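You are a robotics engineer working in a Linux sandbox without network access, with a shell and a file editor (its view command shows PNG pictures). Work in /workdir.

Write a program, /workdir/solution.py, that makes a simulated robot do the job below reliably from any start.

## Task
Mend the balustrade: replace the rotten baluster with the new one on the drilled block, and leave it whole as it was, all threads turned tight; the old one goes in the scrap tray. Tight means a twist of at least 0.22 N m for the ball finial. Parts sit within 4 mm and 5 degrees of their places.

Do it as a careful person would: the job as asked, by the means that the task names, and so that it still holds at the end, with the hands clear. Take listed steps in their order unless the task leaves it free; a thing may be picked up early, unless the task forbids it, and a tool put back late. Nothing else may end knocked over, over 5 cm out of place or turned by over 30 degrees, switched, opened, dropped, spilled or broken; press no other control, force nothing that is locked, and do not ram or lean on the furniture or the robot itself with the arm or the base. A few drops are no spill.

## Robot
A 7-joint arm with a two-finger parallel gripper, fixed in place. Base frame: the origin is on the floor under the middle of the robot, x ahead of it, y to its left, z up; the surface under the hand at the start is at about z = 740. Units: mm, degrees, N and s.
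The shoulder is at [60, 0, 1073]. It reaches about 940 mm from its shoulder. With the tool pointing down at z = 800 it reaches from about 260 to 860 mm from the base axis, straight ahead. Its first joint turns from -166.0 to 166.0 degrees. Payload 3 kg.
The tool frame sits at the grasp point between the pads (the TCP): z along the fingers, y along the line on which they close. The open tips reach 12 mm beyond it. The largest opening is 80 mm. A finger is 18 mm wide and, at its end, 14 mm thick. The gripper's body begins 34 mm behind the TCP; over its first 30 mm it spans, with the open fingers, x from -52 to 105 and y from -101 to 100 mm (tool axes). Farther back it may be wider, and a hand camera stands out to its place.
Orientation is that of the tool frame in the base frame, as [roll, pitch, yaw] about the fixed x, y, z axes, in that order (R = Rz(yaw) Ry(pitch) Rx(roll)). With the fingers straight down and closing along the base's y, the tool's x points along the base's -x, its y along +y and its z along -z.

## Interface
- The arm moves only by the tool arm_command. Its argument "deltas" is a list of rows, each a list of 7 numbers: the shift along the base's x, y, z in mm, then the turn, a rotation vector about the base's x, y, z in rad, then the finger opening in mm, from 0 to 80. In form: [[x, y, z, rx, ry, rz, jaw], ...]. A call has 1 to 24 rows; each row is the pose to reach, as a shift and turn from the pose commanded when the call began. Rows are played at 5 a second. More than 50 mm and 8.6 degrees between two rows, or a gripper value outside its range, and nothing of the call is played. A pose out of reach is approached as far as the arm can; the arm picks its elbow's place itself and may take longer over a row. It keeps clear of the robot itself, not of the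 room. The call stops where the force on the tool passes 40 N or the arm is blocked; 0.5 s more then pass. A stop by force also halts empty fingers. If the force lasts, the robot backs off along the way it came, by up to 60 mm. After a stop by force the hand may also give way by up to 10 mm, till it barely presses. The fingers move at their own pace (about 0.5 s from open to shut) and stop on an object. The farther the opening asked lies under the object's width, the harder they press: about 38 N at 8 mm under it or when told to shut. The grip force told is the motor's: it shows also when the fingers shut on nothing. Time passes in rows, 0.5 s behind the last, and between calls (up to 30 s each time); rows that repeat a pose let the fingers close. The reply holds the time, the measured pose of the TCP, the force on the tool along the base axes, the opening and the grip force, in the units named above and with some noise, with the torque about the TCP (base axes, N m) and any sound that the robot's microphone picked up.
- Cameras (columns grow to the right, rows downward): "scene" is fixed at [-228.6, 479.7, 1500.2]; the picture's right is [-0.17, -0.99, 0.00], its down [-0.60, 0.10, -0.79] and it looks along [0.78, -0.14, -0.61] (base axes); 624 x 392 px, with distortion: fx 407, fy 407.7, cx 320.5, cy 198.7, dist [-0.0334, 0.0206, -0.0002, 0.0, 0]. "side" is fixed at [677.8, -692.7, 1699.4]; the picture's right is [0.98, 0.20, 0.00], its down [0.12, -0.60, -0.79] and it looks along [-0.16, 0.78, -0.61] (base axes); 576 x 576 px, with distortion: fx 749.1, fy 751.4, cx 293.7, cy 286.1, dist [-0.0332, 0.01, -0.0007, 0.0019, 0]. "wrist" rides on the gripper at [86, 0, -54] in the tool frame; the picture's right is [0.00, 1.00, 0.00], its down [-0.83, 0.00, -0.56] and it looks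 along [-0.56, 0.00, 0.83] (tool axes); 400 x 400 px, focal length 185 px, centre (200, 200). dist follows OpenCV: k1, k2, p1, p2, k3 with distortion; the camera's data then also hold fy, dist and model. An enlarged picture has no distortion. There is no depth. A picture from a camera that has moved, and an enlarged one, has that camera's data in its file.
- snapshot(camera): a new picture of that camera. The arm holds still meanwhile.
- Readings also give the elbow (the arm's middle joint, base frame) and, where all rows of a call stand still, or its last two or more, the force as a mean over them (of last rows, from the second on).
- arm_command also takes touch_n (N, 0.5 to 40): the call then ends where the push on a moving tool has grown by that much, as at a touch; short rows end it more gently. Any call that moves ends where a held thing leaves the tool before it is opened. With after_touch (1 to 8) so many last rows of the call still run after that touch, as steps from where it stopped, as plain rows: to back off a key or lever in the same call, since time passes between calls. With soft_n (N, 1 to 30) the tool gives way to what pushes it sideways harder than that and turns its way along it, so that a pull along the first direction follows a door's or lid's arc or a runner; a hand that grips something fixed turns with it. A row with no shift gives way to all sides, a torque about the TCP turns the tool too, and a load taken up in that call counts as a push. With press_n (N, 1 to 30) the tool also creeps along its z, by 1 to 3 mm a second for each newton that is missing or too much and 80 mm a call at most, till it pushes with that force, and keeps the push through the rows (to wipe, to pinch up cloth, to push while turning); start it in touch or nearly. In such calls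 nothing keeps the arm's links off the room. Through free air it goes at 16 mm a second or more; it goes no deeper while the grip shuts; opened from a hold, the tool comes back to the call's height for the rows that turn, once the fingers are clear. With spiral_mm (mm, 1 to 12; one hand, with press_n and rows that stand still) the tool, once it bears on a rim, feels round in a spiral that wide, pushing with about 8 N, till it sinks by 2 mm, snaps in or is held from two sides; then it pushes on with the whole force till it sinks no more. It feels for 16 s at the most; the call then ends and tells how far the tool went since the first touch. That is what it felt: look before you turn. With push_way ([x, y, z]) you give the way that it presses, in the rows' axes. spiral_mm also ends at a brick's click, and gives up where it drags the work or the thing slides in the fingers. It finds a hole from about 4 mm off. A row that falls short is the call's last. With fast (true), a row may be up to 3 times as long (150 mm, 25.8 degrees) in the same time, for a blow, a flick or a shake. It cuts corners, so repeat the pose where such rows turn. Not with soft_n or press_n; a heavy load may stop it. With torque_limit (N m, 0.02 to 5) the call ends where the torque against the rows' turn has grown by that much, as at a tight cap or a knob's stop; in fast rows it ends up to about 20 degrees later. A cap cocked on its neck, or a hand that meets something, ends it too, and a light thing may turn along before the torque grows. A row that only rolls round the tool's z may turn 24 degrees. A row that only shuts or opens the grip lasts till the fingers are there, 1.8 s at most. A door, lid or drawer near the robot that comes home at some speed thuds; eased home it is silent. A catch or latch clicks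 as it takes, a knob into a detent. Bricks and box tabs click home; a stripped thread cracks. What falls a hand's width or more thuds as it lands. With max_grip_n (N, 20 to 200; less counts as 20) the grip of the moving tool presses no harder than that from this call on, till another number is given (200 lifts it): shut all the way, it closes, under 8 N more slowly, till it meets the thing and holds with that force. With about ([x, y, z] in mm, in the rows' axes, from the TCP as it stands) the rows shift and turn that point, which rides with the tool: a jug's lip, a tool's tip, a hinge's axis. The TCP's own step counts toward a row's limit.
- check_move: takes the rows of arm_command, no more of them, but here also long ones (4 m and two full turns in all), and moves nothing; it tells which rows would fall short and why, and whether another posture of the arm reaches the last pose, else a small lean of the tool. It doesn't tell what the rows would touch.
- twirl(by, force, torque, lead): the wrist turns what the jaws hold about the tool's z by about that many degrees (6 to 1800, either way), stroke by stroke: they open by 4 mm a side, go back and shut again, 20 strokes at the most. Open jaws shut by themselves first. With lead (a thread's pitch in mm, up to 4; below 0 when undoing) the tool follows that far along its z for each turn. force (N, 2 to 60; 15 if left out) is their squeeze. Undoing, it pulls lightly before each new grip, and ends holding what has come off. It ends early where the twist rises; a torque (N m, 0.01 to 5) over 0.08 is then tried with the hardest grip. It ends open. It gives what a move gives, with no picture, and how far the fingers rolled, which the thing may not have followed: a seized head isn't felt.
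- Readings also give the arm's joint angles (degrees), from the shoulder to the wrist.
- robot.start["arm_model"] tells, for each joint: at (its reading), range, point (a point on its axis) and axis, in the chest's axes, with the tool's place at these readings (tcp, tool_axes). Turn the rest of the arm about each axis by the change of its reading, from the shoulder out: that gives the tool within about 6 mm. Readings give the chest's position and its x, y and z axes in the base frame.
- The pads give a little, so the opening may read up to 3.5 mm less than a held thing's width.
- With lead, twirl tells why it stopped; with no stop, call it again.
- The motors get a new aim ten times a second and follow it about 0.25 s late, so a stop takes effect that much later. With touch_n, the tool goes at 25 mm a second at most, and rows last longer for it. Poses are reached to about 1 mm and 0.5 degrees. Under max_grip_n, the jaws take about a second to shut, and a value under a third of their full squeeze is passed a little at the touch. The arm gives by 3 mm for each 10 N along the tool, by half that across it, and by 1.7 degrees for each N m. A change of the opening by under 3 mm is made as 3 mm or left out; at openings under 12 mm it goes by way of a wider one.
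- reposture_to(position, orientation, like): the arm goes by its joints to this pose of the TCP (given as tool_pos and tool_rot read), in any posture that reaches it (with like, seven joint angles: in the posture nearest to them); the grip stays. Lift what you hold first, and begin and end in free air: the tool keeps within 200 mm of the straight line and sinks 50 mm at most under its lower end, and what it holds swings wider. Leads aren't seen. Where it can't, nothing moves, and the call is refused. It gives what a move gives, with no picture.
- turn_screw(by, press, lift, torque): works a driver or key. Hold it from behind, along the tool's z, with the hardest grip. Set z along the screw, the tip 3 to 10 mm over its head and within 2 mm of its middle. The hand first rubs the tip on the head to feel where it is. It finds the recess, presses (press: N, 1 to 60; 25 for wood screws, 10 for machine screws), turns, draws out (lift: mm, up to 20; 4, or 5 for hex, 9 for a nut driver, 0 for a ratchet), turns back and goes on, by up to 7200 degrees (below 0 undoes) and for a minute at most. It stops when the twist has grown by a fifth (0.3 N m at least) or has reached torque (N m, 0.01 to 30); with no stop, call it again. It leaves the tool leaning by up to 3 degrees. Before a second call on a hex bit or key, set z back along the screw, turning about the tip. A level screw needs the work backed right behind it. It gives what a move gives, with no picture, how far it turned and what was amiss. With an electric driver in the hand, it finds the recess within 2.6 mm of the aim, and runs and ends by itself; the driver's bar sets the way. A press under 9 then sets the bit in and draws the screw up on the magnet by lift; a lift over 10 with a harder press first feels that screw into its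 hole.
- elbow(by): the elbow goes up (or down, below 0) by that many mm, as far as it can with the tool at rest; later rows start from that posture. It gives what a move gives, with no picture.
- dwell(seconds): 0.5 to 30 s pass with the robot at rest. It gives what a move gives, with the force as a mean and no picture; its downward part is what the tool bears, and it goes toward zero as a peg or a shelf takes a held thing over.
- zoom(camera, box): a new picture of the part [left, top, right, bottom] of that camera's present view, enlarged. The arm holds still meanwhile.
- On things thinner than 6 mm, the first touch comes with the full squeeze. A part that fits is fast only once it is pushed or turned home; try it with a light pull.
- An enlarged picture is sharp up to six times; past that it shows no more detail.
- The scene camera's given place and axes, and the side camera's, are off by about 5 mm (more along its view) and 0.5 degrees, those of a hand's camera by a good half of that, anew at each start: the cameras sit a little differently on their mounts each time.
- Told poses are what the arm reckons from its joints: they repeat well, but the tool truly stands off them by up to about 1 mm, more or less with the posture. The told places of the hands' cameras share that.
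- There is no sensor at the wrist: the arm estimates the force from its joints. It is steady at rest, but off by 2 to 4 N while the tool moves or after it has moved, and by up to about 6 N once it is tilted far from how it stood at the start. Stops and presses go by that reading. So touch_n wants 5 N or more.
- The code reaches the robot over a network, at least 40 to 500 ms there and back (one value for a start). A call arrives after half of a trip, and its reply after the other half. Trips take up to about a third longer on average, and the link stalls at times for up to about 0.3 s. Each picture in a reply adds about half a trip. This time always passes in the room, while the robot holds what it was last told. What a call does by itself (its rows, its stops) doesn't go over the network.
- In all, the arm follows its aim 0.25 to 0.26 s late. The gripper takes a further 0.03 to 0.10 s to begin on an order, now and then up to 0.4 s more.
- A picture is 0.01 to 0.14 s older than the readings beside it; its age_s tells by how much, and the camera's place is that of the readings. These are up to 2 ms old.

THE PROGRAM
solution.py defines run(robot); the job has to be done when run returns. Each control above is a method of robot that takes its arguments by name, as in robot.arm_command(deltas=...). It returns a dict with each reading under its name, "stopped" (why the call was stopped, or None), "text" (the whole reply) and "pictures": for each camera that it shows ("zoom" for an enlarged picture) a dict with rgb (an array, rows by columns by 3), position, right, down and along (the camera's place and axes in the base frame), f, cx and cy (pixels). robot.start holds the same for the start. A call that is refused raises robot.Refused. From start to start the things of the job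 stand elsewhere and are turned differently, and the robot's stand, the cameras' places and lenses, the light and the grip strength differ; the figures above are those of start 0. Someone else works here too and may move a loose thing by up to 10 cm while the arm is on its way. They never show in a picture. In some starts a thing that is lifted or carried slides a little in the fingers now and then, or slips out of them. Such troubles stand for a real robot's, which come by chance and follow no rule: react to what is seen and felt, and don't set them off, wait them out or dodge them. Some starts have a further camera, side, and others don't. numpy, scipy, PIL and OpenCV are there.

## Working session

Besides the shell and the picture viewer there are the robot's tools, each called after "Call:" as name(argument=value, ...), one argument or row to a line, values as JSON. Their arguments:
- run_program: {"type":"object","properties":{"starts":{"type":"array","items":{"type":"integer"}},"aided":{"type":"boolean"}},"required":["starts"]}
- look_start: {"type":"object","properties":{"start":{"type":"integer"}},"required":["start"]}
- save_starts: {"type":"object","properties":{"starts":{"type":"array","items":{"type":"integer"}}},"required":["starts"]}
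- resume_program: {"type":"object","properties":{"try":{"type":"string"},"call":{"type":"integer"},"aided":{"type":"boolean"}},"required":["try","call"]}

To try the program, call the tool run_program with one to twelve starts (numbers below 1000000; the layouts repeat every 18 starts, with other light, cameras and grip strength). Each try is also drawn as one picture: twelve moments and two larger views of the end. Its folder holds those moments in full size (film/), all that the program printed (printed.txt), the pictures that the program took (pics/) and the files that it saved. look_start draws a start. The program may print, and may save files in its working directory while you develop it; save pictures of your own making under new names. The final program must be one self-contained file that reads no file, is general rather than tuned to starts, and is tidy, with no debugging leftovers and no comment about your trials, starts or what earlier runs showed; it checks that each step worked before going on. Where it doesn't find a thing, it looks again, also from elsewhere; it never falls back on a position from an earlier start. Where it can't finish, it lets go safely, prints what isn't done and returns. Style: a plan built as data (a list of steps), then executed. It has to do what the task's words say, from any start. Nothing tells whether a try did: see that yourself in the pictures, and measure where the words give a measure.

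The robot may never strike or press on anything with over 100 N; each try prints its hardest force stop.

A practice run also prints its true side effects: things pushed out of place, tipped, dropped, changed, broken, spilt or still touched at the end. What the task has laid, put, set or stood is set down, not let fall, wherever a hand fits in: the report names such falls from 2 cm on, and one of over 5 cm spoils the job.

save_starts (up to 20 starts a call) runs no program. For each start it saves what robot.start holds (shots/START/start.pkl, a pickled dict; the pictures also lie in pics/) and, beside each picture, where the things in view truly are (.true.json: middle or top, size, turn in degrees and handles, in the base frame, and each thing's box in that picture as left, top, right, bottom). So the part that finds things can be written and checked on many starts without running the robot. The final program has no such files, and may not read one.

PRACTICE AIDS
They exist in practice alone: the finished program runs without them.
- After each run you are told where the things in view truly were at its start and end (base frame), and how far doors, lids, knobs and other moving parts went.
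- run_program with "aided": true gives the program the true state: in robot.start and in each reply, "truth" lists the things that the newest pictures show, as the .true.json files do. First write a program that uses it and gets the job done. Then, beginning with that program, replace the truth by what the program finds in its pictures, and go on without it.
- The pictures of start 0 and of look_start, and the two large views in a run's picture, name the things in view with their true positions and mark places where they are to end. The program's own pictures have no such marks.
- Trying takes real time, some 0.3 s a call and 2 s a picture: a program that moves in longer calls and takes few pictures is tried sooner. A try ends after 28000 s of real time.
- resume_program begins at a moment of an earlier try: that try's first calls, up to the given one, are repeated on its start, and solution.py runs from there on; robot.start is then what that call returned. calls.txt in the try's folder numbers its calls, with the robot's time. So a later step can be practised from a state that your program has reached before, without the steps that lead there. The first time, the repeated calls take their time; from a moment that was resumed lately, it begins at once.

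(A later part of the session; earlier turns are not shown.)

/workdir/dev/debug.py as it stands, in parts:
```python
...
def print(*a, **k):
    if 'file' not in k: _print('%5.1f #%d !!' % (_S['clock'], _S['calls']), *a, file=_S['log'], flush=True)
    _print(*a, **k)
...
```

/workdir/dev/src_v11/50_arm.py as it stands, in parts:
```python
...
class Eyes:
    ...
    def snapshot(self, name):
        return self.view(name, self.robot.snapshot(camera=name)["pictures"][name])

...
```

View /workdir/runs/103_start816/film.png

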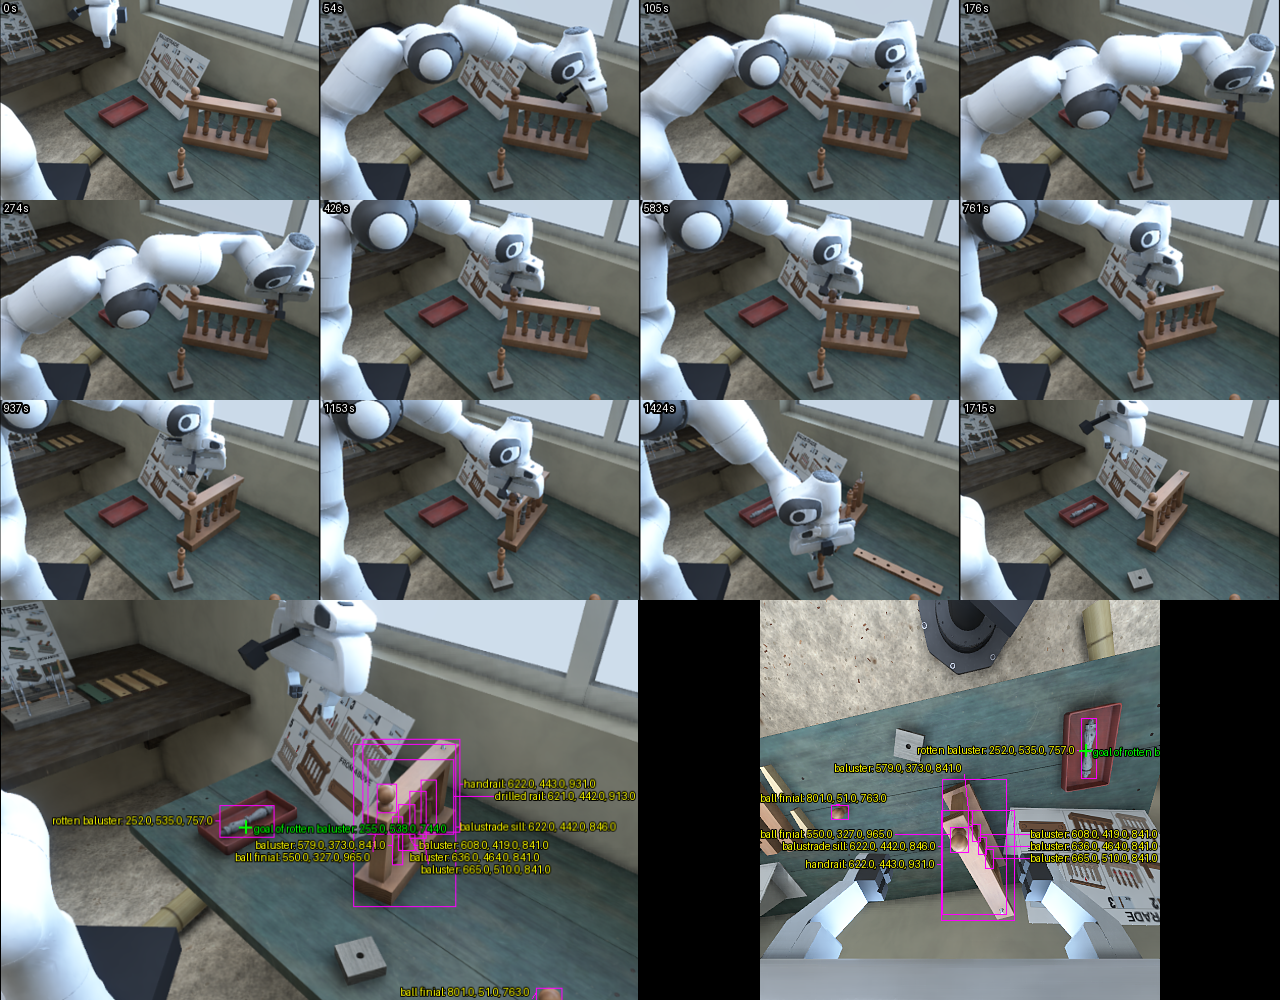

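```bash
cd /workdir && md5sum solution.py dev/final_c.py && wc -l src/*.py && cat src/70_skills.py
```

```text
3d1f09a12bb06bc864d712b3d685a677  solution.py
3d1f09a12bb06bc864d712b3d685a677  dev/final_c.py
   264 src/10_geometry.py
   109 src/20_parts.py
   215 src/30_vision.py
   129 src/40_search.py
   293 src/50_arm.py
   313 src/60_job.py
   612 src/70_skills.py
   223 src/90_plan.py
  2158 total


# ---------------------------------------------------------------- handling the parts

LEANS = (0, 10, 17, 22, 27)
LYING_LEANS = (0, 12, 24, -22, -44)     # the hand just clears the bench at the extremes
RAKE = 65.0                             # how far a part is drawn along the bench in one go


class Handling(Workplace):
    """Taking parts up, setting them down and putting them in their seats."""

    def lean_for(self, *points):
        """The least lean of the tool at which the arm reaches these points."""
        return min(LEANS, key=lambda lean: lean + sum(Pose(p, azimuth(p), lean).strain() for p in points))

    def facing(self, yaw):
        """A small merit for a yaw at which the camera sees the balusters side by side."""
        return 6 * abs(heading(yaw) @ self.sill.axes[:, 1])

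    def grips(self, part, leans=(0,)):
        """The poses in which the fingers can take a part."""
        point = part.grip_point()
        if not part.kind.round:
            return [Pose.of(point, part.axes @ yawed(flip) @ TOOL_DOWN) for flip in (0, 180)]
        if not part.lies():
            return [Pose(point, azimuth(point) + twist, lean) for twist in range(-100, 191, 10) for lean in leans]
        if part.kind is FINIAL:     # by its ball, or end to end
            ways = [(1, 0, side, lean) for side in (0, -30, 30, 180, 150, 210) for lean in LYING_LEANS]
            ways += [(1, -5.5, side, lean) for side in (90, -90) for lean in LYING_LEANS]
        else:                       # near either end, the fingers tipped towards its middle, or at the middle
            ways = [(end, BELLY_Z, side, lean) for end in (1, -1) for side in (0, 180) for lean in LYING_LEANS
                    if lean * heading(side)[0] >= 0]
            ways += [(1, 0, side, lean) for side in (0, 180) for lean in LYING_LEANS]
        poses = [Pose(part.world(end * height * UP), wrap(bearing(-end * part.axes[:, 2]) + side, azimuth(point) + 45),
                      lean).backed(6.5) for end, height, side, lean in ways]
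        body = part.fill(5)         # none of it may reach the gripper's body
        return [pose for pose in poses if ((body - pose.position) @ pose.axes[:, 2]).min() > -32]

    def reach_for(self, part, grips, bonus=lambda pose: 0.0):
        """Bring the open fingers round a part, in the best of the poses that grips() gives for it."""
        arm, self.blocked = self.arm, []

        def nearest(grip):
            return min(grips(), key=grip.apart_from)

        for _ in range(6):
            if not part.base and (part.lies() or not part.kind.round):
                self.rake_out(part)
            if part.is_upended():
                raise Trouble(f"the {part.name} is upended")
            points, arm.jaw = self.obstacles([part]), part.opening()
            merit, (grip,) = self.choose([(self.worth(pose, points) + bonus(pose), [pose]) for pose in grips()])
            if merit < -90:
                raise Trouble(f"the {part.name} is out of reach")
            lookout = grip.backed(65) if part.kind.round else grip.shifted(150 * UP + 50 * grip.axes[:, 0])
            self.travel(lookout.within_reach())
            if self.locate(part):
                continue
            grip = nearest(grip)
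            self.hop(grip.backed(42))
            if arm.feel(grip, 8) or arm.leant:
                self.blocked.append(grip)
            elif self.confirm([self.eyes.close_up([part])], [part], (2, 2, 0.5, *LEVEL, 1)):
                if part.kind.round or nearest(grip).apart_from(grip) < 3:   # from here, a rail's ends are not in view
                    return arm.move(nearest(grip))
            arm.move(grip.backed(42), step=12)
        raise Trouble(f"the fingers did not get round the {part.name}")

    def shut_on(self, part):
        self.arm.squeeze(part.kind.width - 9.5)
        if not -3.5 < self.arm.opening - part.kind.width < 3.5 + part.opening() - part.kind.opening:
            raise Trouble(f"the fingers did not get hold of the {part.name}")

    def lift(self, part):
        """Draw the gripped part up and out of its seat."""
        tool = self.arm.tool
        across = tool.axes[:, 1]
        if part.kind is BALUSTER and part.local(tool.position)[2] < 0:
            part.axes = part.axes @ tipped(180)
        if abs(part.axes[:, 2] @ across) < 0.7:
            part.origin = part.origin - (part.grip_point() - tool.position) @ across * across
        self.arm.pick_up(part)
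        base, part.base = part.base, None
        if base and not part.kind.round and part.tilt() > 1:
            self.level(part)
        if not self.arm.pull(14 + (part.kind.depth if base else 0)):
            self.give_up(part, "does not come away")
        if base is self.sill:
            self.carry_aside(part)

    def carry_aside(self, part):
        """Leave the balustrade on the side that has free bench under the held part, well inland and within reach."""
        def merit(pose):
            cell, radius = self.bench.cells(pose.position), np.linalg.norm((pose.position - SHOULDER)[:2])
            return (min(self.bench.inland[cell], 200 if part.kind.round else 110) + min(self.bench.room[cell], 80)
                    - max(0.1 * radius, radius - 540))

        sides = [self.arm.aim.shifted(side * self.sill.axes[:, 1] + 15 * UP) for side in (-90, 90)]
        aside = max(sides, key=merit).within_reach()
        if self.gaps(aside, self.obstacles([])).min() > 25:
            self.hop(aside)

    def level(self, rail):
        """Raise the low end of a held rail that is cocked on the studs."""
        aim, rotation = self.arm.aim, swing(rail.axes[:, 2], UP)
        pivot = max(rail.world([(x, 0, 0) for x in STUD_X]), key=lambda end: end[2])
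        self.arm.feel(Pose.of(pivot + rotation @ (aim.position - pivot), rotation @ aim.axes, aim.yaw), 20)

    def give_up(self, part, why):
        """Let go of a part that is stuck; how it sits then has to be found out."""
        self.arm.lost = part
        self.release(part)
        raise Trouble(f"the {part.name} {why}")

    def ease(self, part, points):
        """How well the fingers can take a part as it lies."""
        if part.is_upended():
            return -math.inf
        return min(15, max(self.worth(pose, points, part.opening()) for pose in self.grips(part)))

    def rakes(self, part, way, points):
        """Poses with the shut fingertips behind or on a lying part, to draw it along way; each with its merit."""
        body = part.fill(5)
        run = (body - part.origin) @ part.long_axis()
        for offset in (0, -0.3, 0.3, -0.6, 0.6):
            section = body[np.abs(run - offset * run.max()) < 15]
            middle = section.mean(0)
            back = middle * [1, 1, 0] + ((section - middle) @ way).min() * way
            height = max(self.sill.origin[2] + 19, section[:, 2].max() - 5)
            for behind, side, lean in itertools.product((18, 9, 0, -9), (0, 180), LYING_LEANS):
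                if lean * heading(side)[0] <= 0:
                    point = back - behind * way + height * UP
                    pose = Pose(point, wrap(bearing(way) + side, azimuth(point) + 45), lean)
                    end = pose.shifted(RAKE * way)
                    worth = min(8, self.worth(pose, points, 0), self.worth(end, points, 0))
                    yield worth + 0.4 * behind - 10 * abs(offset) - 0.1 * abs(lean), [pose, end]

    def rake_out(self, part):
        """Draw a hemmed-in part to where it can be gripped; that also tips an upended one over."""
        arm = self.arm
        for _ in range(4):
            points, options = self.obstacles([part]), []
            ease = self.ease(part, points)
            for side in (-1, 1) if ease < -25 else ():
                way, there = side * unit(np.cross(UP, part.long_axis())), copy.copy(part)
                there.put(part.origin + RAKE * way, part.axes)
                if part.is_upended() or not part.kind.round:
                    flat = part.kind.rests[0][0]
                    there.put(there.origin * [1, 1, 0] + (BENCH_Z + part.kind.height(flat)) * UP,
                              yawed(part.yaw()) @ tipped(flat))
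                later, room = self.ease(there, points), there.kind.hull.distance(there.local(points)).min()
                if later > ease + 5 and self.bench.inland[self.bench.cells(there.origin)] > 50:
                    options += [(merit + 0.3 * later + min(room, 0), poses)
                                for merit, poses in self.rakes(part, way, points) if merit > -25]
            if not options:
                return
            start, end = self.choose(options)[1]
            arm.jaw = 0
            self.travel(start.shifted(45 * UP))
            arm.feel(start, 6)
            arm.feel(end.at_height(max(end.position[2], arm.aim.position[2] - 3)), 16)
            arm.move(arm.aim.shifted(45 * UP))
            arm.jaw = 80
            self.find_anew(part)

    def take(self, part, leans=(0,), bonus=lambda pose: 0.0):
        self.reach_for(part, lambda: self.grips(part, leans), bonus)
        self.shut_on(part)
        self.lift(part)

    def check_hold(self):
        """Look how the held part lies in the fingers now: it may have slid down or swung."""
        part = self.arm.held
        if fit_held(self.eyes.close_up([part]), part, self.things, self.arm.tool) < GOOD_FIT:
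            raise Trouble(f"the {part.name} does not lie in the fingers as it should")
        self.arm.take_hold(part)

    def release(self, part):
        self.arm.let_go(part.opening())
        self.arm.move(self.arm.aim.backed(45), step=12)

    def resting_pose(self, part, place, yaw):
        """The pose that has the held part on place: upright, or nearly, if the hand has room for that; else lying."""
        upright = self.arm.pose_for(place, yaw)
        tilt = np.clip(upright.lean, -56, 30) - upright.lean
        if abs(upright.lean) > 40 if part.kind is BALUSTER else abs(tilt) > 20 or abs(upright.roll) > 12:
            return self.arm.pose_lying(place, yaw)
        return self.arm.pose_for(place + part.kind.height(tilt) * UP, yaw, tilt)

    def free_places(self, part, reserved, twists):
        """Free places on the bench for a part, as merit, place and the tool's yaw; the roomy ones come first."""
        bench, hull, others = self.bench, part.kind.hull, self.besides([part])
        room = np.minimum(bench.room, bench.distance_to(others + reserved))
        tall = [thing for thing in others if thing.fill(999)[:, 2].max() > BENCH_Z + 100]
        elbow_room = np.minimum(bench.distance_to(tall), bench.distance_from(bench.height >= 100) + 60)
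        places = bench.grid[::2, ::2][room[::2, ::2] > 30]
        places = places[np.abs(np.linalg.norm((places - SHOULDER)[:, :2], axis=1) - 560) < 190]
        sides = np.array([azimuth(place) for place in places])
        inland = part.kind.round * np.minimum(bench.inland[bench.cells(places)], 260)      # round parts may roll
        length = {FINIAL: 0.0, BALUSTER: TIP_Z}.get(part.kind, hull.high[0] - hull.high[1] / 2)
        spine, options = np.linspace(-length, length, 23)[:, None, None], []
        for twist in twists:
            ways = np.array([heading(side + twist) for side in sides]).reshape(-1, 3)
            margins = room[bench.cells(places + spine * ways)].min(0) - hull.high[1]
            merits = (np.minimum(margins, 50) + 0.25 * np.minimum(elbow_room[bench.cells(places)], 210)
                      + 0.25 * inland - 0.02 * np.linalg.norm(places - self.sill.origin, axis=1))
            options += [(merits[k], places[k], sides[k] + twist) for k in np.flatnonzero(margins > 12)]
        if not options:
            raise Trouble(f"there is no room on the bench for the {part.name}")
        spread = self.random.uniform(0, 70 if part.lies() else 12, len(options))    # few places suit a lying part
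        return [options[k] for k in np.argsort([-option[0] for option in options] - spread)[:300]]

    def spot_for_rail(self, rail, reserved):
        """A stand-in for a rail at the place on the bench that would suit it best."""
        points, best = self.obstacles([rail]), (-math.inf, None)
        for merit, place, yaw in self.free_places(rail, reserved, range(-90, 181, 10)):
            spot = rail.at(place + rail.kind.height() * UP, yawed(yaw))
            pose = Pose(spot.origin + rail.kind.grip * UP, yaw)
            if merit + 40 - pose.strain() > best[0]:
                best = max(best, (merit + self.worth(pose, points, rail.kind.opening), spot), key=lambda b: b[0])
        return best[1]

    def parking(self, part, shunned):
        """Where to put the held part, and the tool's yaw there. That leaves room for the rails still to come off."""
        arm, points, reserved, options = self.arm, self.obstacles([]), list(shunned), []
        for rail in self.things:
            if rail.base is self.sill and not rail.kind.round and self.parts["new baluster"].base is not self.sill:
                reserved.append(self.spot_for_rail(rail, reserved))
        outward = 5 < arm.upright_lean() < 28
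        twists = range(-40, 41, 20) if outward else range(-90, 181, 30 if part.kind.round else 10)
        for merit, place, yaw in self.free_places(part, reserved, twists):
            pose = self.resting_pose(part, place, yaw)
            if options and merit + 40 - pose.strain() < max(option[0] for option in options) - 5:
                continue
            worth, poses, there = self.worth(pose, points, part.opening()), [pose], copy.copy(part)
            there.put(*arm.carried(pose))
            if there.tilt() > 45:       # there has to be room for a grip that rights it
                room, grip = max(((self.worth(grip, points, there.opening()), grip) for grip in self.grips(there)
                                  if there.is_righted_by(grip)), key=lambda pair: pair[0], default=(-100, pose))
                worth, poses = min(worth, room - 12), poses + pose.line_to(grip, 100, 60)
            options.append((merit + min(worth, 3 * worth), poses, place, yaw))
        return self.choose(options)[2:]

    def set_down(self, part):
        """Put the held part on a free place on the bench."""
        arm, shunned = self.arm, []
        for leeway in (3.5, 3.5, 18):
            place, yaw = self.parking(part, shunned)
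            self.travel(self.resting_pose(part, place, yaw).shifted(55 * UP))
            self.check_hold()
            pose = self.resting_pose(part, place, yaw)
            arm.move(pose.shifted(50 * UP))
            arm.feel(pose.shifted(-2 * UP), 6)
            fingertips = arm_bodies(arm.tool, arm.opening)[0].fill(999)[:, 2].min()
            if arm.tool.position[2] < pose.position[2] + leeway or fingertips < BENCH_Z + 2:
< truncated lines 269-337 >
...ill.world(part.home)
        if part.kind.round:
            points = self.obstacles([])
            poses = [arm.pose_for(home, yaw) for yaw in self.socket_yaws(home)]
            return self.choose([(self.facing(pose.yaw) + self.worth(pose, points, part.kind.opening),
                                 [pose.shifted(40 * UP), pose]) for pose in poses])[1][0].yaw
        yaw = arm.tool.yaw + self.sill.yaw() - part.yaw()
        yaws = [wrap(yaw + flip, azimuth(home) + 45) for flip in (0, 180)]
        return yaws[0] if arm.pose_for(home, yaws[0]).strain() <= arm.pose_for(home, yaws[1]).strain() + 20 else yaws[1]

    def socket_yaws(self, home):
        return wrap(self.sill.yaw() + np.arange(0, 360, 10), azimuth(home) + 45)

    def enter(self, part, rim):
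        """Lower the held part 6 mm past the height where it meets its guides. Returns whether it took them all."""
        arm = self.arm
        goal = arm.aim.shifted((rim - 6 - part.origin[2]) * UP)
        poses = arm.aim.line_to(goal.shifted(7 * UP), 3.0)
        for k in range(1, 19):
            sway = 0.0 if part.kind.round else 1.3 * min(1, (18 - k) / 3)
            poses.append(Pose(goal.position + sway * heading(60 * k) + 7 * (1 - k / 18) * UP,
                              goal.yaw + 0.3 * sway * math.sin(k / 2), goal.lean, goal.roll))
        arm.play(poses, touch_n=12)
        self.check_hold()
        ends = part.world([(0, 0, 0)] if part.kind.round else [(x, 0, 0) for x in STUD_X])
        return ends[:, 2].max() < rim - 2.7

    def seat(self, part):
        """Lower the held baluster or rail into its place on the sill, and let go of it."""
        arm, depth = self.arm, part.kind.depth

        def lookout():
            pose = arm.pose_for(self.sill.world(part.home) + (depth + 25) * UP, self.seat_yaw(part))
            if part.kind.round:
                return pose
            crosswise = pose.yaw + (90 if pose.yaw < azimuth(pose.position) + 45 else -90)
            return Pose(pose.position + 70 * UP + 40 * heading(crosswise), crosswise)

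        for offset in (0, 0, 1.5, -1.5):
            self.sight_guides(part, lookout)
            home = self.sill.world(part.home + [offset, 0, 0])
            self.hover(home + (depth + 7) * UP, arm.aim.yaw if part.kind.round else self.seat_yaw(part))
            start = arm.aim
            if self.enter(part, home[2] + depth):
                arm.feel(start.shifted(-(depth + 8.5) * UP), 8)
                if part.origin[2] < home[2] + 3.5:
                    part.set_on(self.sill, part.home)
                    return self.release(part)
            if not arm.pull(start.position[2] - arm.aim.position[2]):
                self.give_up(part, "is stuck")
        raise Trouble(f"the {part.name} did not go into its place")

    def laying_path(self, part, way, slope):
        """Poses that set the held baluster's foot down at one end of the tray and lower its head to the other."""
        along = way * self.tray.axes[:, 1]
        yaw = wrap(bearing(along * np.sign(slope)), azimuth(self.tray.origin) + 45)
        if slope == 90:
            return [self.arm.pose_lying(self.tray.world((0, 0, TRAY_FLOOR + z)), yaw) for z in (12, 6, 2, -1)]
        foot = self.tray.world((0, 0, TRAY_FLOOR + 2)) + 76 * along
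        tip = (part.world(-TIP_Z * UP) - self.arm.tool.position) @ self.arm.tool.axes
        length, lean = math.hypot(tip[0], tip[2]), slope - math.degrees(math.atan2(-tip[0], tip[2]))
        rises = np.linspace(math.radians(90 - abs(slope)), math.asin(29 / length), 12)
        return [Pose(foot + length * (math.sin(rise) * UP - math.cos(rise) * along), yaw, lean)
                for rise, lean in zip(rises, np.linspace(lean, math.copysign(24, slope), 12))]

    def lay_in_tray(self, part):
        """Lay the held baluster down in the tray; in a light grip it swivels as its foot touches."""
        arm = self.arm
        self.look_from_above(self.tray.origin, 440)
        self.locate(self.tray)
        self.check_hold()
        for _ in range(4):
            points, options = self.obstacles([self.tray]), []
            crosswise = abs(arm.upright_lean()) > 45
            for way, slope in itertools.product((1, -1), (90,) if crosswise else (-40, 40, -30, 30)):
                path = self.laying_path(part, way, slope)
                options.append((min(self.worth(pose, points) for pose in path[::-3]), path, way, slope))
            _, path, way, slope = self.choose(options)
            self.travel(path[0].shifted(45 * UP))
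            if not self.locate(self.tray):
                break
        self.check_hold()
        path = self.laying_path(part, way, slope)
        arm.feel(path[0].shifted(6 * UP), 10)
        arm.set_jaw(arm.jaw, max_grip_n=20)
        arm.play(path, touch_n=14)
        if arm.tool.position[2] > path[-1].position[2] + 12:
            raise Trouble(f"the {part.name} did not go down into the tray")
        part.put(self.tray.world((0, 0, TRAY_FLOOR + 13)), swing(UP, -way * self.tray.axes[:, 1]))
        self.release(part)


# ---------------------------------------------------------------- the threads

FREE_AFTER = 360 * THREAD_DEPTH / THREAD_PITCH      # degrees of turn from tight to free
NEARLY_HOME = 45.0                                  # degrees before tight, from where the turning is slow
SLOW_TURN = 32                                      # degrees of slow turning for each grip
TIGHT = 0.22                                        # N m


class Threading(Handling):
    """Turning the finials off and on, stroke by stroke, about the upright through the ball."""

    def stroke_range(self, finial):
        """The tool's lean, and the least and greatest yaw of a stroke, at the finial's stud."""
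        ball = self.sill.world(finial.home)
        points, side, choices = self.obstacles(self.group(self.sill)), azimuth(ball), []
        for lean in LEANS:
            yaws = side + (np.arange(-80, 81, 5) if lean else np.arange(-100, 191, 5))
            poses = [Pose(ball + 10 * UP, yaw, lean) for yaw in yaws]
            runs, _ = ndimage.label([max(pose.stretch(), pose.backed(42).stretch()) <= MAX_STRETCH
                                     and self.gaps(pose, points)[:4].min() > 0 for pose in poses])
            if runs.any():
                run = yaws[runs == 1 + np.argmax(np.bincount(runs)[1:])]
                choices.append((min(np.ptp(run), 120 if lean else 300) - lean, lean, run[0], run[-1]))
        if not choices or max(choices)[3] - max(choices)[2] < 30:
            raise Trouble(f"the {finial.name} is out of reach")
        return max(choices)[1:]

    def thread_height(self, finial):
        """Where the ball of a finial on its stud is, going by how far it is undone."""
        return self.sill.world(finial.home)[2] + THREAD_PITCH * np.clip(finial.slack, 0, FREE_AFTER) / 360

    def grip_ball(self, finial, yaw, lean):
        def grips():
            if finial.base is not self.sill:
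                raise Trouble(f"the {finial.name} has come off its stud")
            return [Pose(finial.origin * [1, 1, 0] + self.thread_height(finial) * UP, yaw, lean)]

        self.reach_for(finial, grips)

    def stroke(self, finial, yaw, step=22.0, press=0.0, **options):
        """Turn the tool to this yaw about the finial's axis; shut fingers take the finial along its thread.

        With press, the tool aims that many mm too low, and so holds the balustrade down.
        """
        arm = self.arm
        start, slack, shut = arm.aim, finial.slack, arm.jaw < finial.kind.width
        finial.slack = slack + shut * (yaw - start.yaw)
        goal = Pose(finial.origin * [1, 1, 0] + (self.thread_height(finial) - press) * UP, yaw, start.lean)
        stopped = arm.play(start.line_to(goal, 5.0, min(step, 8.4 if abs(goal.lean) > 0.5 else 22)), **options)
        finial.slack = slack + shut * (arm.aim.yaw - start.yaw)
        finial.origin = finial.origin * [1, 1, 0] + self.thread_height(finial) * UP
        return stopped

    def comes_away(self):
        """Pull lightly on the gripped finial: does it follow?"""
        arm = self.arm
        height = arm.tool.position[2]
        start = arm.aim.at_height(max(height, arm.aim.position[2]))
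        arm.move(start.shifted(3 * UP))
        follows = arm.tool.position[2] > height + 1 and arm.force[2] > -5.5
        arm.move(start)
        return follows

    def inch(self, finial, way, offset=0.0):
        """One grip of small steps, undoing (way 1) or tightening (-1); bearing down keeps the balustrade in place.

        Returns the twist that the fingers held at the end, and whether the balustrade has turned along all the same.
        """
        arm = self.arm
        lean, low, high = self.stroke_range(finial)
        self.grip_ball(finial, (low + high - SLOW_TURN * way) / 2 + offset, lean)
        idle, stood, twists, turned = arm.twist, self.sill.yaw(), [], 0
        self.shut_on(finial)
        while turned < SLOW_TURN and sum(twists[-3:]) < 1.5:
            angle = min(14 if way > 0 and twists and max(twists) < TIGHT else 4, SLOW_TURN - turned)
            self.stroke(finial, arm.aim.yaw + angle * way, step=angle / 1.9, press=2.5)
            twists.append(way * (idle - arm.twist))
            turned += angle
        self.stroke(finial, arm.aim.yaw)
        loaded = arm.twist
        arm.set_jaw(finial.kind.opening)    # the reading's own error stays the same while the arm is at rest
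        twist = way * (arm.twist - loaded)
        self.release(finial)
        self.locate(finial)
        return twist, way * wrap(self.sill.yaw() - stood) > 3

    def loosen(self, finial):
        """Undo a finial slowly, grip by grip, till it turns freely. A quick turn could take the balustrade along."""
        slack = finial.slack
        for number in range(15):
            twist, dragged = self.inch(finial, 1, 7 * (number % 4) - 10)
            if twist < TIGHT and not dragged and finial.slack > slack + SLOW_TURN - 3:
                return
            finial.slack = slack
        raise Trouble(f"the {finial.name} does not come loose")

    def spin_up(self, finial):
        """Turn a finial up its thread in quick strokes. Returns whether it came free before the twist rose."""
        lean, low, high = self.stroke_range(finial)
        self.grip_ball(finial, low, lean)
        while finial.slack < 2.5 * FREE_AFTER:
            self.shut_on(finial)
            if self.stroke(finial, high, torque_limit=0.4):
                break
            if finial.slack > FREE_AFTER + 200 and self.comes_away():
                return True
            self.arm.set_jaw(finial.kind.opening)
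            self.stroke(finial, low)
        self.release(finial)
        return False

    def try_pull(self, finial):
        """Grip a finial at the top of its stud, and keep hold of it if it is free. Returns whether it is."""
        lean, low, high = self.stroke_range(finial)
        self.grip_ball(finial, (low + high) / 2, lean)
        self.shut_on(finial)
        free = self.comes_away()
        if not free:
            self.release(finial)
        return free

    def unscrew(self, finial):
        """Turn a finial off its stud and lift it. One that has dropped onto the stud won't turn, but it comes away."""
        for _ in range(10):
            free = finial.slack >= FREE_AFTER and self.try_pull(finial)
            if not free:
                self.loosen(finial)
                free = self.spin_up(finial)
            if free:
                finial.slack = FREE_AFTER
                return self.lift(finial)
        raise Trouble(f"the {finial.name} does not come off")

    def stand_up(self, finial):
        """Bring a lying finial onto its foot. If it lies awkwardly for that, it is laid out in a free place first."""
        for _ in range(4):
            if not finial.lies():
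                return
            self.take(finial, bonus=lambda grip: 38.0 * finial.is_righted_by(grip))
            self.set_down(finial)
            self.find_anew(finial)
        raise Trouble(f"the {finial.name} does not stand")

    def fetch(self, finial, lean):
        """Take a finial up at the lean that its stud needs. One that is hemmed in goes to a freer place first."""
        for leans in (LEANS, LEANS, [lean]):
            self.stand_up(finial)
            self.take(finial, leans, lambda pose: 30.0 * (pose.lean == lean))
            if abs(self.arm.upright_lean() - lean) < 3 or len(leans) == 1:
                return
            self.set_down(finial)

    def start_thread(self, finial, low, high):
        """Set the held finial on its stud and give it a first stroke. If it misses, try a little nearer or farther."""
        arm = self.arm
        for offset in (0, 1.3, -1.3, 0):
            self.sight_guides(finial, lambda: arm.pose_for(self.sill.world(finial.home) + 35 * UP, high))
            top = self.sill.world(finial.home) + THREAD_DEPTH * UP + offset * heading(high)
            self.hover(top + 8 * UP, high)
            arm.feel(arm.aim.shifted(-9.5 * UP), 8)
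            if finial.origin[2] < top[2] + 3:
                ball = top - 1.5 * UP
                count = math.ceil((high - low) / 8)
                arm.play([arm.pose_for(ball - THREAD_PITCH * (high - yaw) / 360 * UP, yaw)
                          for yaw in np.linspace(high, low, count + 1)])
                if not self.comes_away():
                    arm.let_go(finial.kind.opening)
                    finial.slack = FREE_AFTER - (high - low)
                    finial.set_on(self.sill, finial.home + THREAD_PITCH * finial.slack / 360 * UP)
                    return
            arm.move(arm.aim.shifted(20 * UP))
        raise Trouble(f"the {finial.name} does not take the thread")

    def spin_down(self, finial):
        """Turn a finial down its thread in quick strokes, till it is nearly home or the twist rises."""
        lean, low, high = self.stroke_range(finial)
        self.grip_ball(finial, high, lean)
        while True:
            self.shut_on(finial)
            stopped = self.stroke(finial, max(low, high - finial.slack + NEARLY_HOME - 5), torque_limit=0.3)
            if stopped or finial.slack < NEARLY_HOME:
                return self.release(finial)
            self.arm.set_jaw(finial.kind.opening)
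            self.stroke(finial, high)

    def tighten(self, finial):
        """Turn a finial that sits on its thread home. Turning the whole balustrade takes more than a tight one asks."""
        for _ in range(30):
            if finial.slack > NEARLY_HOME:
                self.spin_down(finial)
            twist, dragged = self.inch(finial, -1)
            if twist > TIGHT + 0.1 or dragged:
                print(f"The {finial.name} is tight; it held {twist:.2f} N m.")
                finial.slack = 0.0
                return finial.set_on(self.sill, finial.home)
        raise Trouble(f"the {finial.name} does not get tight")
```

```bash
cd /workdir && cat dev/x621.py; cat dev/mk.sh; sed -n 120,175p runs/103_start816/calls.txt | cut -c1-220; cat runs/103_start816/printed.txt
```

```text
import numpy as np, math
from scipy.spatial.transform import Rotation
def show(tag, r):
    t = [(x['name'][:6], x.get('centre') or x.get('middle'), x.get('yaw'), x.get('tilt')) for x in r.get('truth', []) if ('finial' in x['name']) or 'sill' in x['name']]
    print(tag, r['clock'], r['tool_pos'], r['tool_rot'], 'F', r['ft_force'], 'T', r['torque'], 'w', r['gripper_width'], r['gripper_force'], (r['stopped'] or '')[:80], t)
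def step(robot, deg, dz=0, n=2, jaw=24, **k):
    return robot.arm_command(deltas=[[0, 0, dz * i / n, 0, 0, math.radians(deg) * i / n, jaw] for i in range(1, n + 1)], **k)
def run(robot):
    show('start', robot.start)
    print(robot.start['text'])
    robot.snapshot(camera='wrist'); r = robot.dwell(seconds=0.5); show('dwell', r)
    print([x for x in r.get('truth', []) if 'finial' in x['name']])
    for k in range(12):
        r = step(robot, 6)
        show('turn %d' % k, r)
        if abs(r['torque'][2]) > 0.6: break
    show('up', step(robot, 0, 3))
    show('down', step(robot, 0, -3))
    robot.snapshot(camera='wrist'); show('dwell', robot.dwell(seconds=0.5))
# mk.sh [final] | mk.sh RUNDIR FIRSTSTEP ENDSTEP
cd /workdir
if [ "$1" = final ]; then cat src/[1-9]*.py > solution.py; else cat src/[1-9]*.py dev/debug.py > solution.py; fi
if [ -n "$2" ]; then d=$(ls -d /workdir/runs/$1*); echo "_RESUME = ('$d', $2, $3)" >> solution.py; basename $d; grep -m1 "== $2 " $d/log.txt; fi
python3 -c "import solution"; rm -rf __pycache__
if [ -n "$DROPS" ]; then echo "_DROPS[:] = [$DROPS]" >> solution.py; fi
120 285.1 s arm_command
121 286.1 s arm_command
122 286.9 s arm_command
123 288.7 s arm_command
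124 290.3 s arm_command
125 291.3 s check_move
126 294.6 s arm_command
127 294.7 s zoom
128 296.1 s arm_command
129 299.7 s arm_command
130 300.8 s arm_command
131 302.2 s arm_command
132 307.2 s arm_command
133 307.4 s zoom
134 308.6 s arm_command
135 311.4 s arm_command
136 311.5 s zoom
137 312.5 s arm_command
138 315.3 s arm_command
139 316.3 s arm_command
140 317.3 s arm_command
141 318.4 s arm_command
142 319.4 s arm_command
143 320.2 s arm_command
144 321.7 s arm_command
145 323.1 s arm_command
146 323.2 s zoom
147 324.8 s arm_command
148 324.9 s zoom
149 326.2 s arm_command
150 329.0 s arm_command
151 329.2 s zoom
152 330.1 s arm_command
153 332.4 s arm_command
154 333.4 s arm_command
155 334.4 s arm_command
156 335.5 s arm_command
157 336.3 s arm_command
158 337.3 s arm_command
159 338.8 s arm_command
160 338.9 s zoom
161 340.4 s arm_command
162 340.5 s zoom
163 341.7 s arm_command
164 344.6 s arm_command
165 344.9 s zoom
166 345.8 s arm_command
167 348.0 s arm_command
168 349.1 s arm_command
169 350.1 s arm_command
170 351.1 s arm_command
171 352.0 s arm_command
172 353.0 s arm_command
173 354.4 s arm_command
174 354.5 s zoom
175 355.9 s arm_command
unscrew the second finial: the second finial does not come loose
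unscrew the second finial: the second finial does not come loose
The second finial is tight; it held 0.78 N m.
screw the first finial tight: the first finial is out of reach
screw the first finial tight: the first finial is out of reach
screw the first finial tight: the first finial is out of reach
screw the first finial tight: the first finial is out of reach
Not done: screw the first finial tight; set the balustrade straight; check the balustrade; stand clear
```

```bash
cd /workdir && cat > dev/x816.py <<'EOF'
import numpy as np, math
def show(tag, r):
    t = [(x['name'][:12], x.get('centre') or x.get('middle'), x.get('yaw', x.get('turn'))) for x in r.get('truth', []) if ('finial' in x['name']) or 'sill' in x['name']]
    print(tag, r['clock'], r['tool_pos'], r['tool_rot'], 'F', r['ft_force'], 'T', r['torque'], 'w', r['gripper_width'], r['gripper_force'], (r['stopped'] or '')[:80], t)
def step(robot, deg, dz=0, n=2, jaw=24, **k):
    return robot.arm_command(deltas=[[0, 0, dz * i / n, 0, 0, math.radians(deg) * i / n, jaw] for i in range(1, n + 1)], **k)
def run(robot):
    show('start', robot.start)
    print(robot.start['text'])
    robot.snapshot(camera='scene'); r = robot.dwell(seconds=0.5); show('dwell', r)
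    print([x for x in r.get('truth', []) if 'finial' in x['name']])
    for k in range(10):
        r = step(robot, 4, -2.5 if k == 0 else 0)
        show('turn %d' % k, robot.snapshot(camera='scene'))
        show('   r', r)
EOF
grep -n "def squeeze" -A22 src/50_arm.py; sed -n 1,110p src/20_parts.py | grep -n -i "finial"; cp dev/x816.py solution.py
```

```text
216:    def squeeze(self, opening):
217-        """Shut the fingers in small steps, so that neither strikes what is between them."""
218-        steps = np.linspace(self.jaw, opening, max(1, int(abs(self.jaw - opening) / 3.3)) + 1)[1:]
219-        rows, self.jaw = [[0.0] * 6 + [float(step)] for step in steps], opening
220-        self.note(self.robot.arm_command(deltas=rows, max_grip_n=200), self.aim)
221-
222-    def take_hold(self, part):
223-        """From now on the part goes with the tool, as it lies to it now."""
224-        self.held = part
225-        self.hold = (part.origin - self.tool.position) @ self.tool.axes, self.tool.axes.T @ part.axes
226-
227-    def pick_up(self, part):
228-        self.take_hold(part)
229-        self.pick_lean, part.fallen = self.tool.lean, False
230-
231-    def let_go(self, opening):
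232-        self.held = None
233-        self.set_jaw(opening)
234-
235-    def carried(self, pose):
236-        """Where the held part is with the tool at pose."""
237-        return pose.position + pose.axes @ self.hold[0], pose.axes @ self.hold[1]
238-
7:FINIAL_FOOT = 28.6                      # from the middle of the ball down to the finial's foot
50:FINIAL = Kind([Lathe([(15, -FINIAL_FOOT), (15, -23.8), (7.5, -17.1), (8.2, -14.8), (13.5, -10.2), (16.7, -3.1),
62:    base is the part that carries it and home its place on the sill; slack is how many degrees a finial is undone.
78:        """Whether a rail stands on its edge, or a finial on its ball."""
79:        return self.kind is FINIAL and self.tilt() > 150 or not self.kind.round and abs(self.axes[2, 1]) > 0.5
99:        """How wide the fingers are on their way to the part; a lying finial may be taken end to end."""
100:        return self.kind.opening + 12 * (self.kind is FINIAL and self.lies())
```

Call:
resume_program(
  try="103_start816",
  call=138,
  aided=true,
)

```text
start 816: the program crashed; ended at 318 s after 4 calls; force stops 0; side effects: grille finial is still touched; picture: runs/104_start816/film.png
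truly, at the start (base frame, mm): balustrade sill middle [692.0, 330.0, 846.0], turned -16.0 degrees; baluster middle [614.0, 352.0, 841.0], turned -16.0 degrees; baluster middle [505.0, 138.0, 829.0], turned -71.0 degrees; baluster middle [718.0, 322.0, 841.0], turned -16.0 degrees; baluster middle [770.0, 307.0, 841.0], turned -16.0 degrees; drilled rail middle [692.0, 330.0, 913.0], turned -16.0 degrees; handrail middle [692.0, 330.0, 931.0], turned -16.0 degrees; ball finial middle [563.0, 367.0, 965.0], turned -16.0 degrees; ball finial middle [822.0, 293.0, 965.0], turned -16.0 degrees; rotten baluster middle [666.0, 337.0, 841.0], turned -16.0 degrees; scrap tray top [253.0, 536.0, 744.0], turned -45.0 degrees
truly, at the end (base frame, mm): balustrade sill middle [690.0, 329.0, 846.0], turned -16.0 degrees; baluster middle [612.0, 351.0, 841.0], turned -15.0 degrees; baluster middle [505.0, 138.0, 829.0], turned -71.0 degrees; baluster middle [716.0, 322.0, 841.0], turned -15.0 degrees; baluster middle [768.0, 308.0, 841.0], turned -15.0 degrees; drilled rail middle [690.0, 329.0, 913.0], turned -16.0 degrees; handrail middle [690.0, 329.0, 931.0], turned -16.0 degrees; ball finial middle [560.0, 366.0, 965.0], turned -76.0 degrees; ball finial middle [801.0, 51.0, 763.0], turned -135.0 degrees; rotten baluster middle [664.0, 337.0, 841.0], turned -15.0 degrees; scrap tray top [253.0, 536.0, 744.0], turned -45.0 degrees; drilled block middle [505.0, 138.0, 752.0], turned -71.0 degrees; leaflet middle [480.0, 709.0, 873.0], turned -58.0 degrees; scrap tray middle [253.0, 536.0, 755.0], turned -45.0 degrees
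start 315.3 [561.3, 366.9, 975.6] [-179.6, -0.1, -124.6] F [0.5, -0.5, 5.7] T [-0.26, -0.39, -0.09] w 32.3 31.5  [('balustrade s', [690.0, 329.0, 846.0], -16.0), ('ball finial', [560.0, 366.0, 965.0], -76.0), ('ball finial', [801.0, 51.0, 763.0], -135.0)]
clock: 315.3
tool_pos: [561.3, 366.9, 975.6]
tool_rot: [-179.6, -0.1, -124.6]
ft_force: [0.5, -0.5, 5.7]
mean force: [1.45, -1.03, 2.49]
torque: [-0.26, -0.39, -0.09]
gripper_width: 32.3
gripper_force: 31.5
joint angles: [12.4, 20.0, 25.9, 108.6, -11.2, 53.8, -11.8]
elbow: [226.1, 73.0, 1345.1]
joints allow a turn about the tool's z of: [140.0, -220.0]
chest position: [0.0, -0.1, 1073.1]
chest axes: [[1.0, 0.0, 0.0001], [0.0, 1.0, 0.0001], [-0.0001, -0.0001, 1.0]]
dwell 316.6 [561.3, 366.9, 975.6] [-179.7, -0.1, -124.5] F [0.7, -0.6, 5.5] T [-0.17, -0.32, -0.13] w 32.3 31.6  [('balustrade s', [690.0, 329.0, 846.0], -16.0), ('ball finial', [560.0, 366.0, 965.0], -76.0), ('ball finial', [801.0, 51.0, 763.0], -135.0)]
[{'name': 'ball finial', 'centre': [560.0, 366.0, 965.0], 'size': [34.0, 34.0, 46.0], 'yaw': -76.0, 'tilt': 0, 'foot_top_z': [942.0, 987.0]}, {'name': 'ball finial', 'centre': [801.0, 51.0, 763.0], 'size': [34.0, 34.0, 46.0], 'yaw': -135.0, 'tilt': 0, 'foot_top_z': [740.0, 785.0]}]
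Traceback (most recent call last):
  File "solution.py", line 14, in run
    show('turn %d' % k, robot.snapshot(camera='scene'))
    ~~~~^^^^^^^^^^^^^^^^^^^^^^^^^^^^^^^^^^^^^^^^^^^^^^^
  File "solution.py", line 4, in show
    print(tag, r['clock'], r['tool_pos'], r['tool_rot'], 'F', r['ft_force'], 'T', r['torque'], 'w', r['gripper_width'], r['gripper_force'], (r['stopped'] or '')[:80], t)
               ~^^^^^^^^^
KeyError: 'clock'
```

```bash
cd /workdir && cat > dev/x816.py <<'EOF'
import numpy as np, math
def show(tag, r):
    t = [(x['name'][:12], x.get('centre') or x.get('middle'), x.get('yaw', x.get('turn'))) for x in r.get('truth', []) if ('finial' in x['name']) or 'sill' in x['name']]
    print(tag, r.get('clock'), r.get('tool_pos'), r.get('tool_rot'), 'F', r.get('ft_force'), 'T', r.get('torque'), 'w', r.get('gripper_width'), r.get('gripper_force'), (r.get('stopped') or '')[:80], t)
def run(robot):
    show('start', robot.start)
    print(robot.start['text'])
    robot.snapshot(camera='wrist'); r = robot.dwell(seconds=0.5); show('dwell', r)
    w = r['gripper_width']
    while w > 25:
        w -= 3.3
        r = robot.arm_command(deltas=[[0, 0, 0, 0, 0, 0, w]], max_grip_n=200)
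        robot.snapshot(camera='wrist')
        show('w %.1f' % w, robot.dwell(seconds=0.5))
EOF
cp dev/x816.py solution.py; sed -n 1,110p src/20_parts.py | sed -n 40,58p
```

```text
SOCKETS = {x: Hole(x, SILL_TOP, 6.5) for x in SOCKET_X}
SILL = Kind([Box((-165, -42.5, 0), (165, 42.5, SILL_TOP)), *STUDS.values(), *SOCKETS.values()]
            + [Box((x - 17, -17, SILL_TOP), (x + 17, 17, POST_TOP)) for x in STUD_X])
BALUSTER = Kind([Lathe([(r, -z) for r, z in HALF_BALUSTER[::-1]] + HALF_BALUSTER)],
                grip=51, width=24.5, opening=42, depth=12.5, rests=BALUSTER_RESTS)
DRILLED_RAIL = Kind([Box((-160, -19, -7), (160, 19, 7))]
                    + [Hole(x, 7, 5) for x in STUD_X] + [Hole(x, 7, 6.5) for x in SOCKET_X],
                    grip=8, width=38, opening=52, depth=45, rests=RAIL_RESTS)
HANDRAIL = Kind([Box((-172.5, -25, -11), (172.5, 25, 11), 2.0)] + [Hole(x, 11, 5) for x in STUD_X],
                grip=4, width=50, opening=64, depth=31, rests=RAIL_RESTS)
FINIAL = Kind([Lathe([(15, -FINIAL_FOOT), (15, -23.8), (7.5, -17.1), (8.2, -14.8), (13.5, -10.2), (16.7, -3.1),
                      (17, 2.9), (13.7, 11.2), (8, 15.6), (2.3, 17.1)])],
              width=33.5, opening=52, depth=2,
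              rests=[(tilt, 0, level) for tilt in (86, 0, 180) for level in (0, SILL_TOP, POST_TOP + 36)])
BLOCK = Kind([Bound([(48, 0), (48, BLOCK_TOP)])], tint="grey")
TRAY = Kind([Pan((-59, -104, 0), (59, 104, 29), 1.5)], tint="red")
TRAY_HOLLOW = Box((-48, -93, 1), (48, 93, 99))
```

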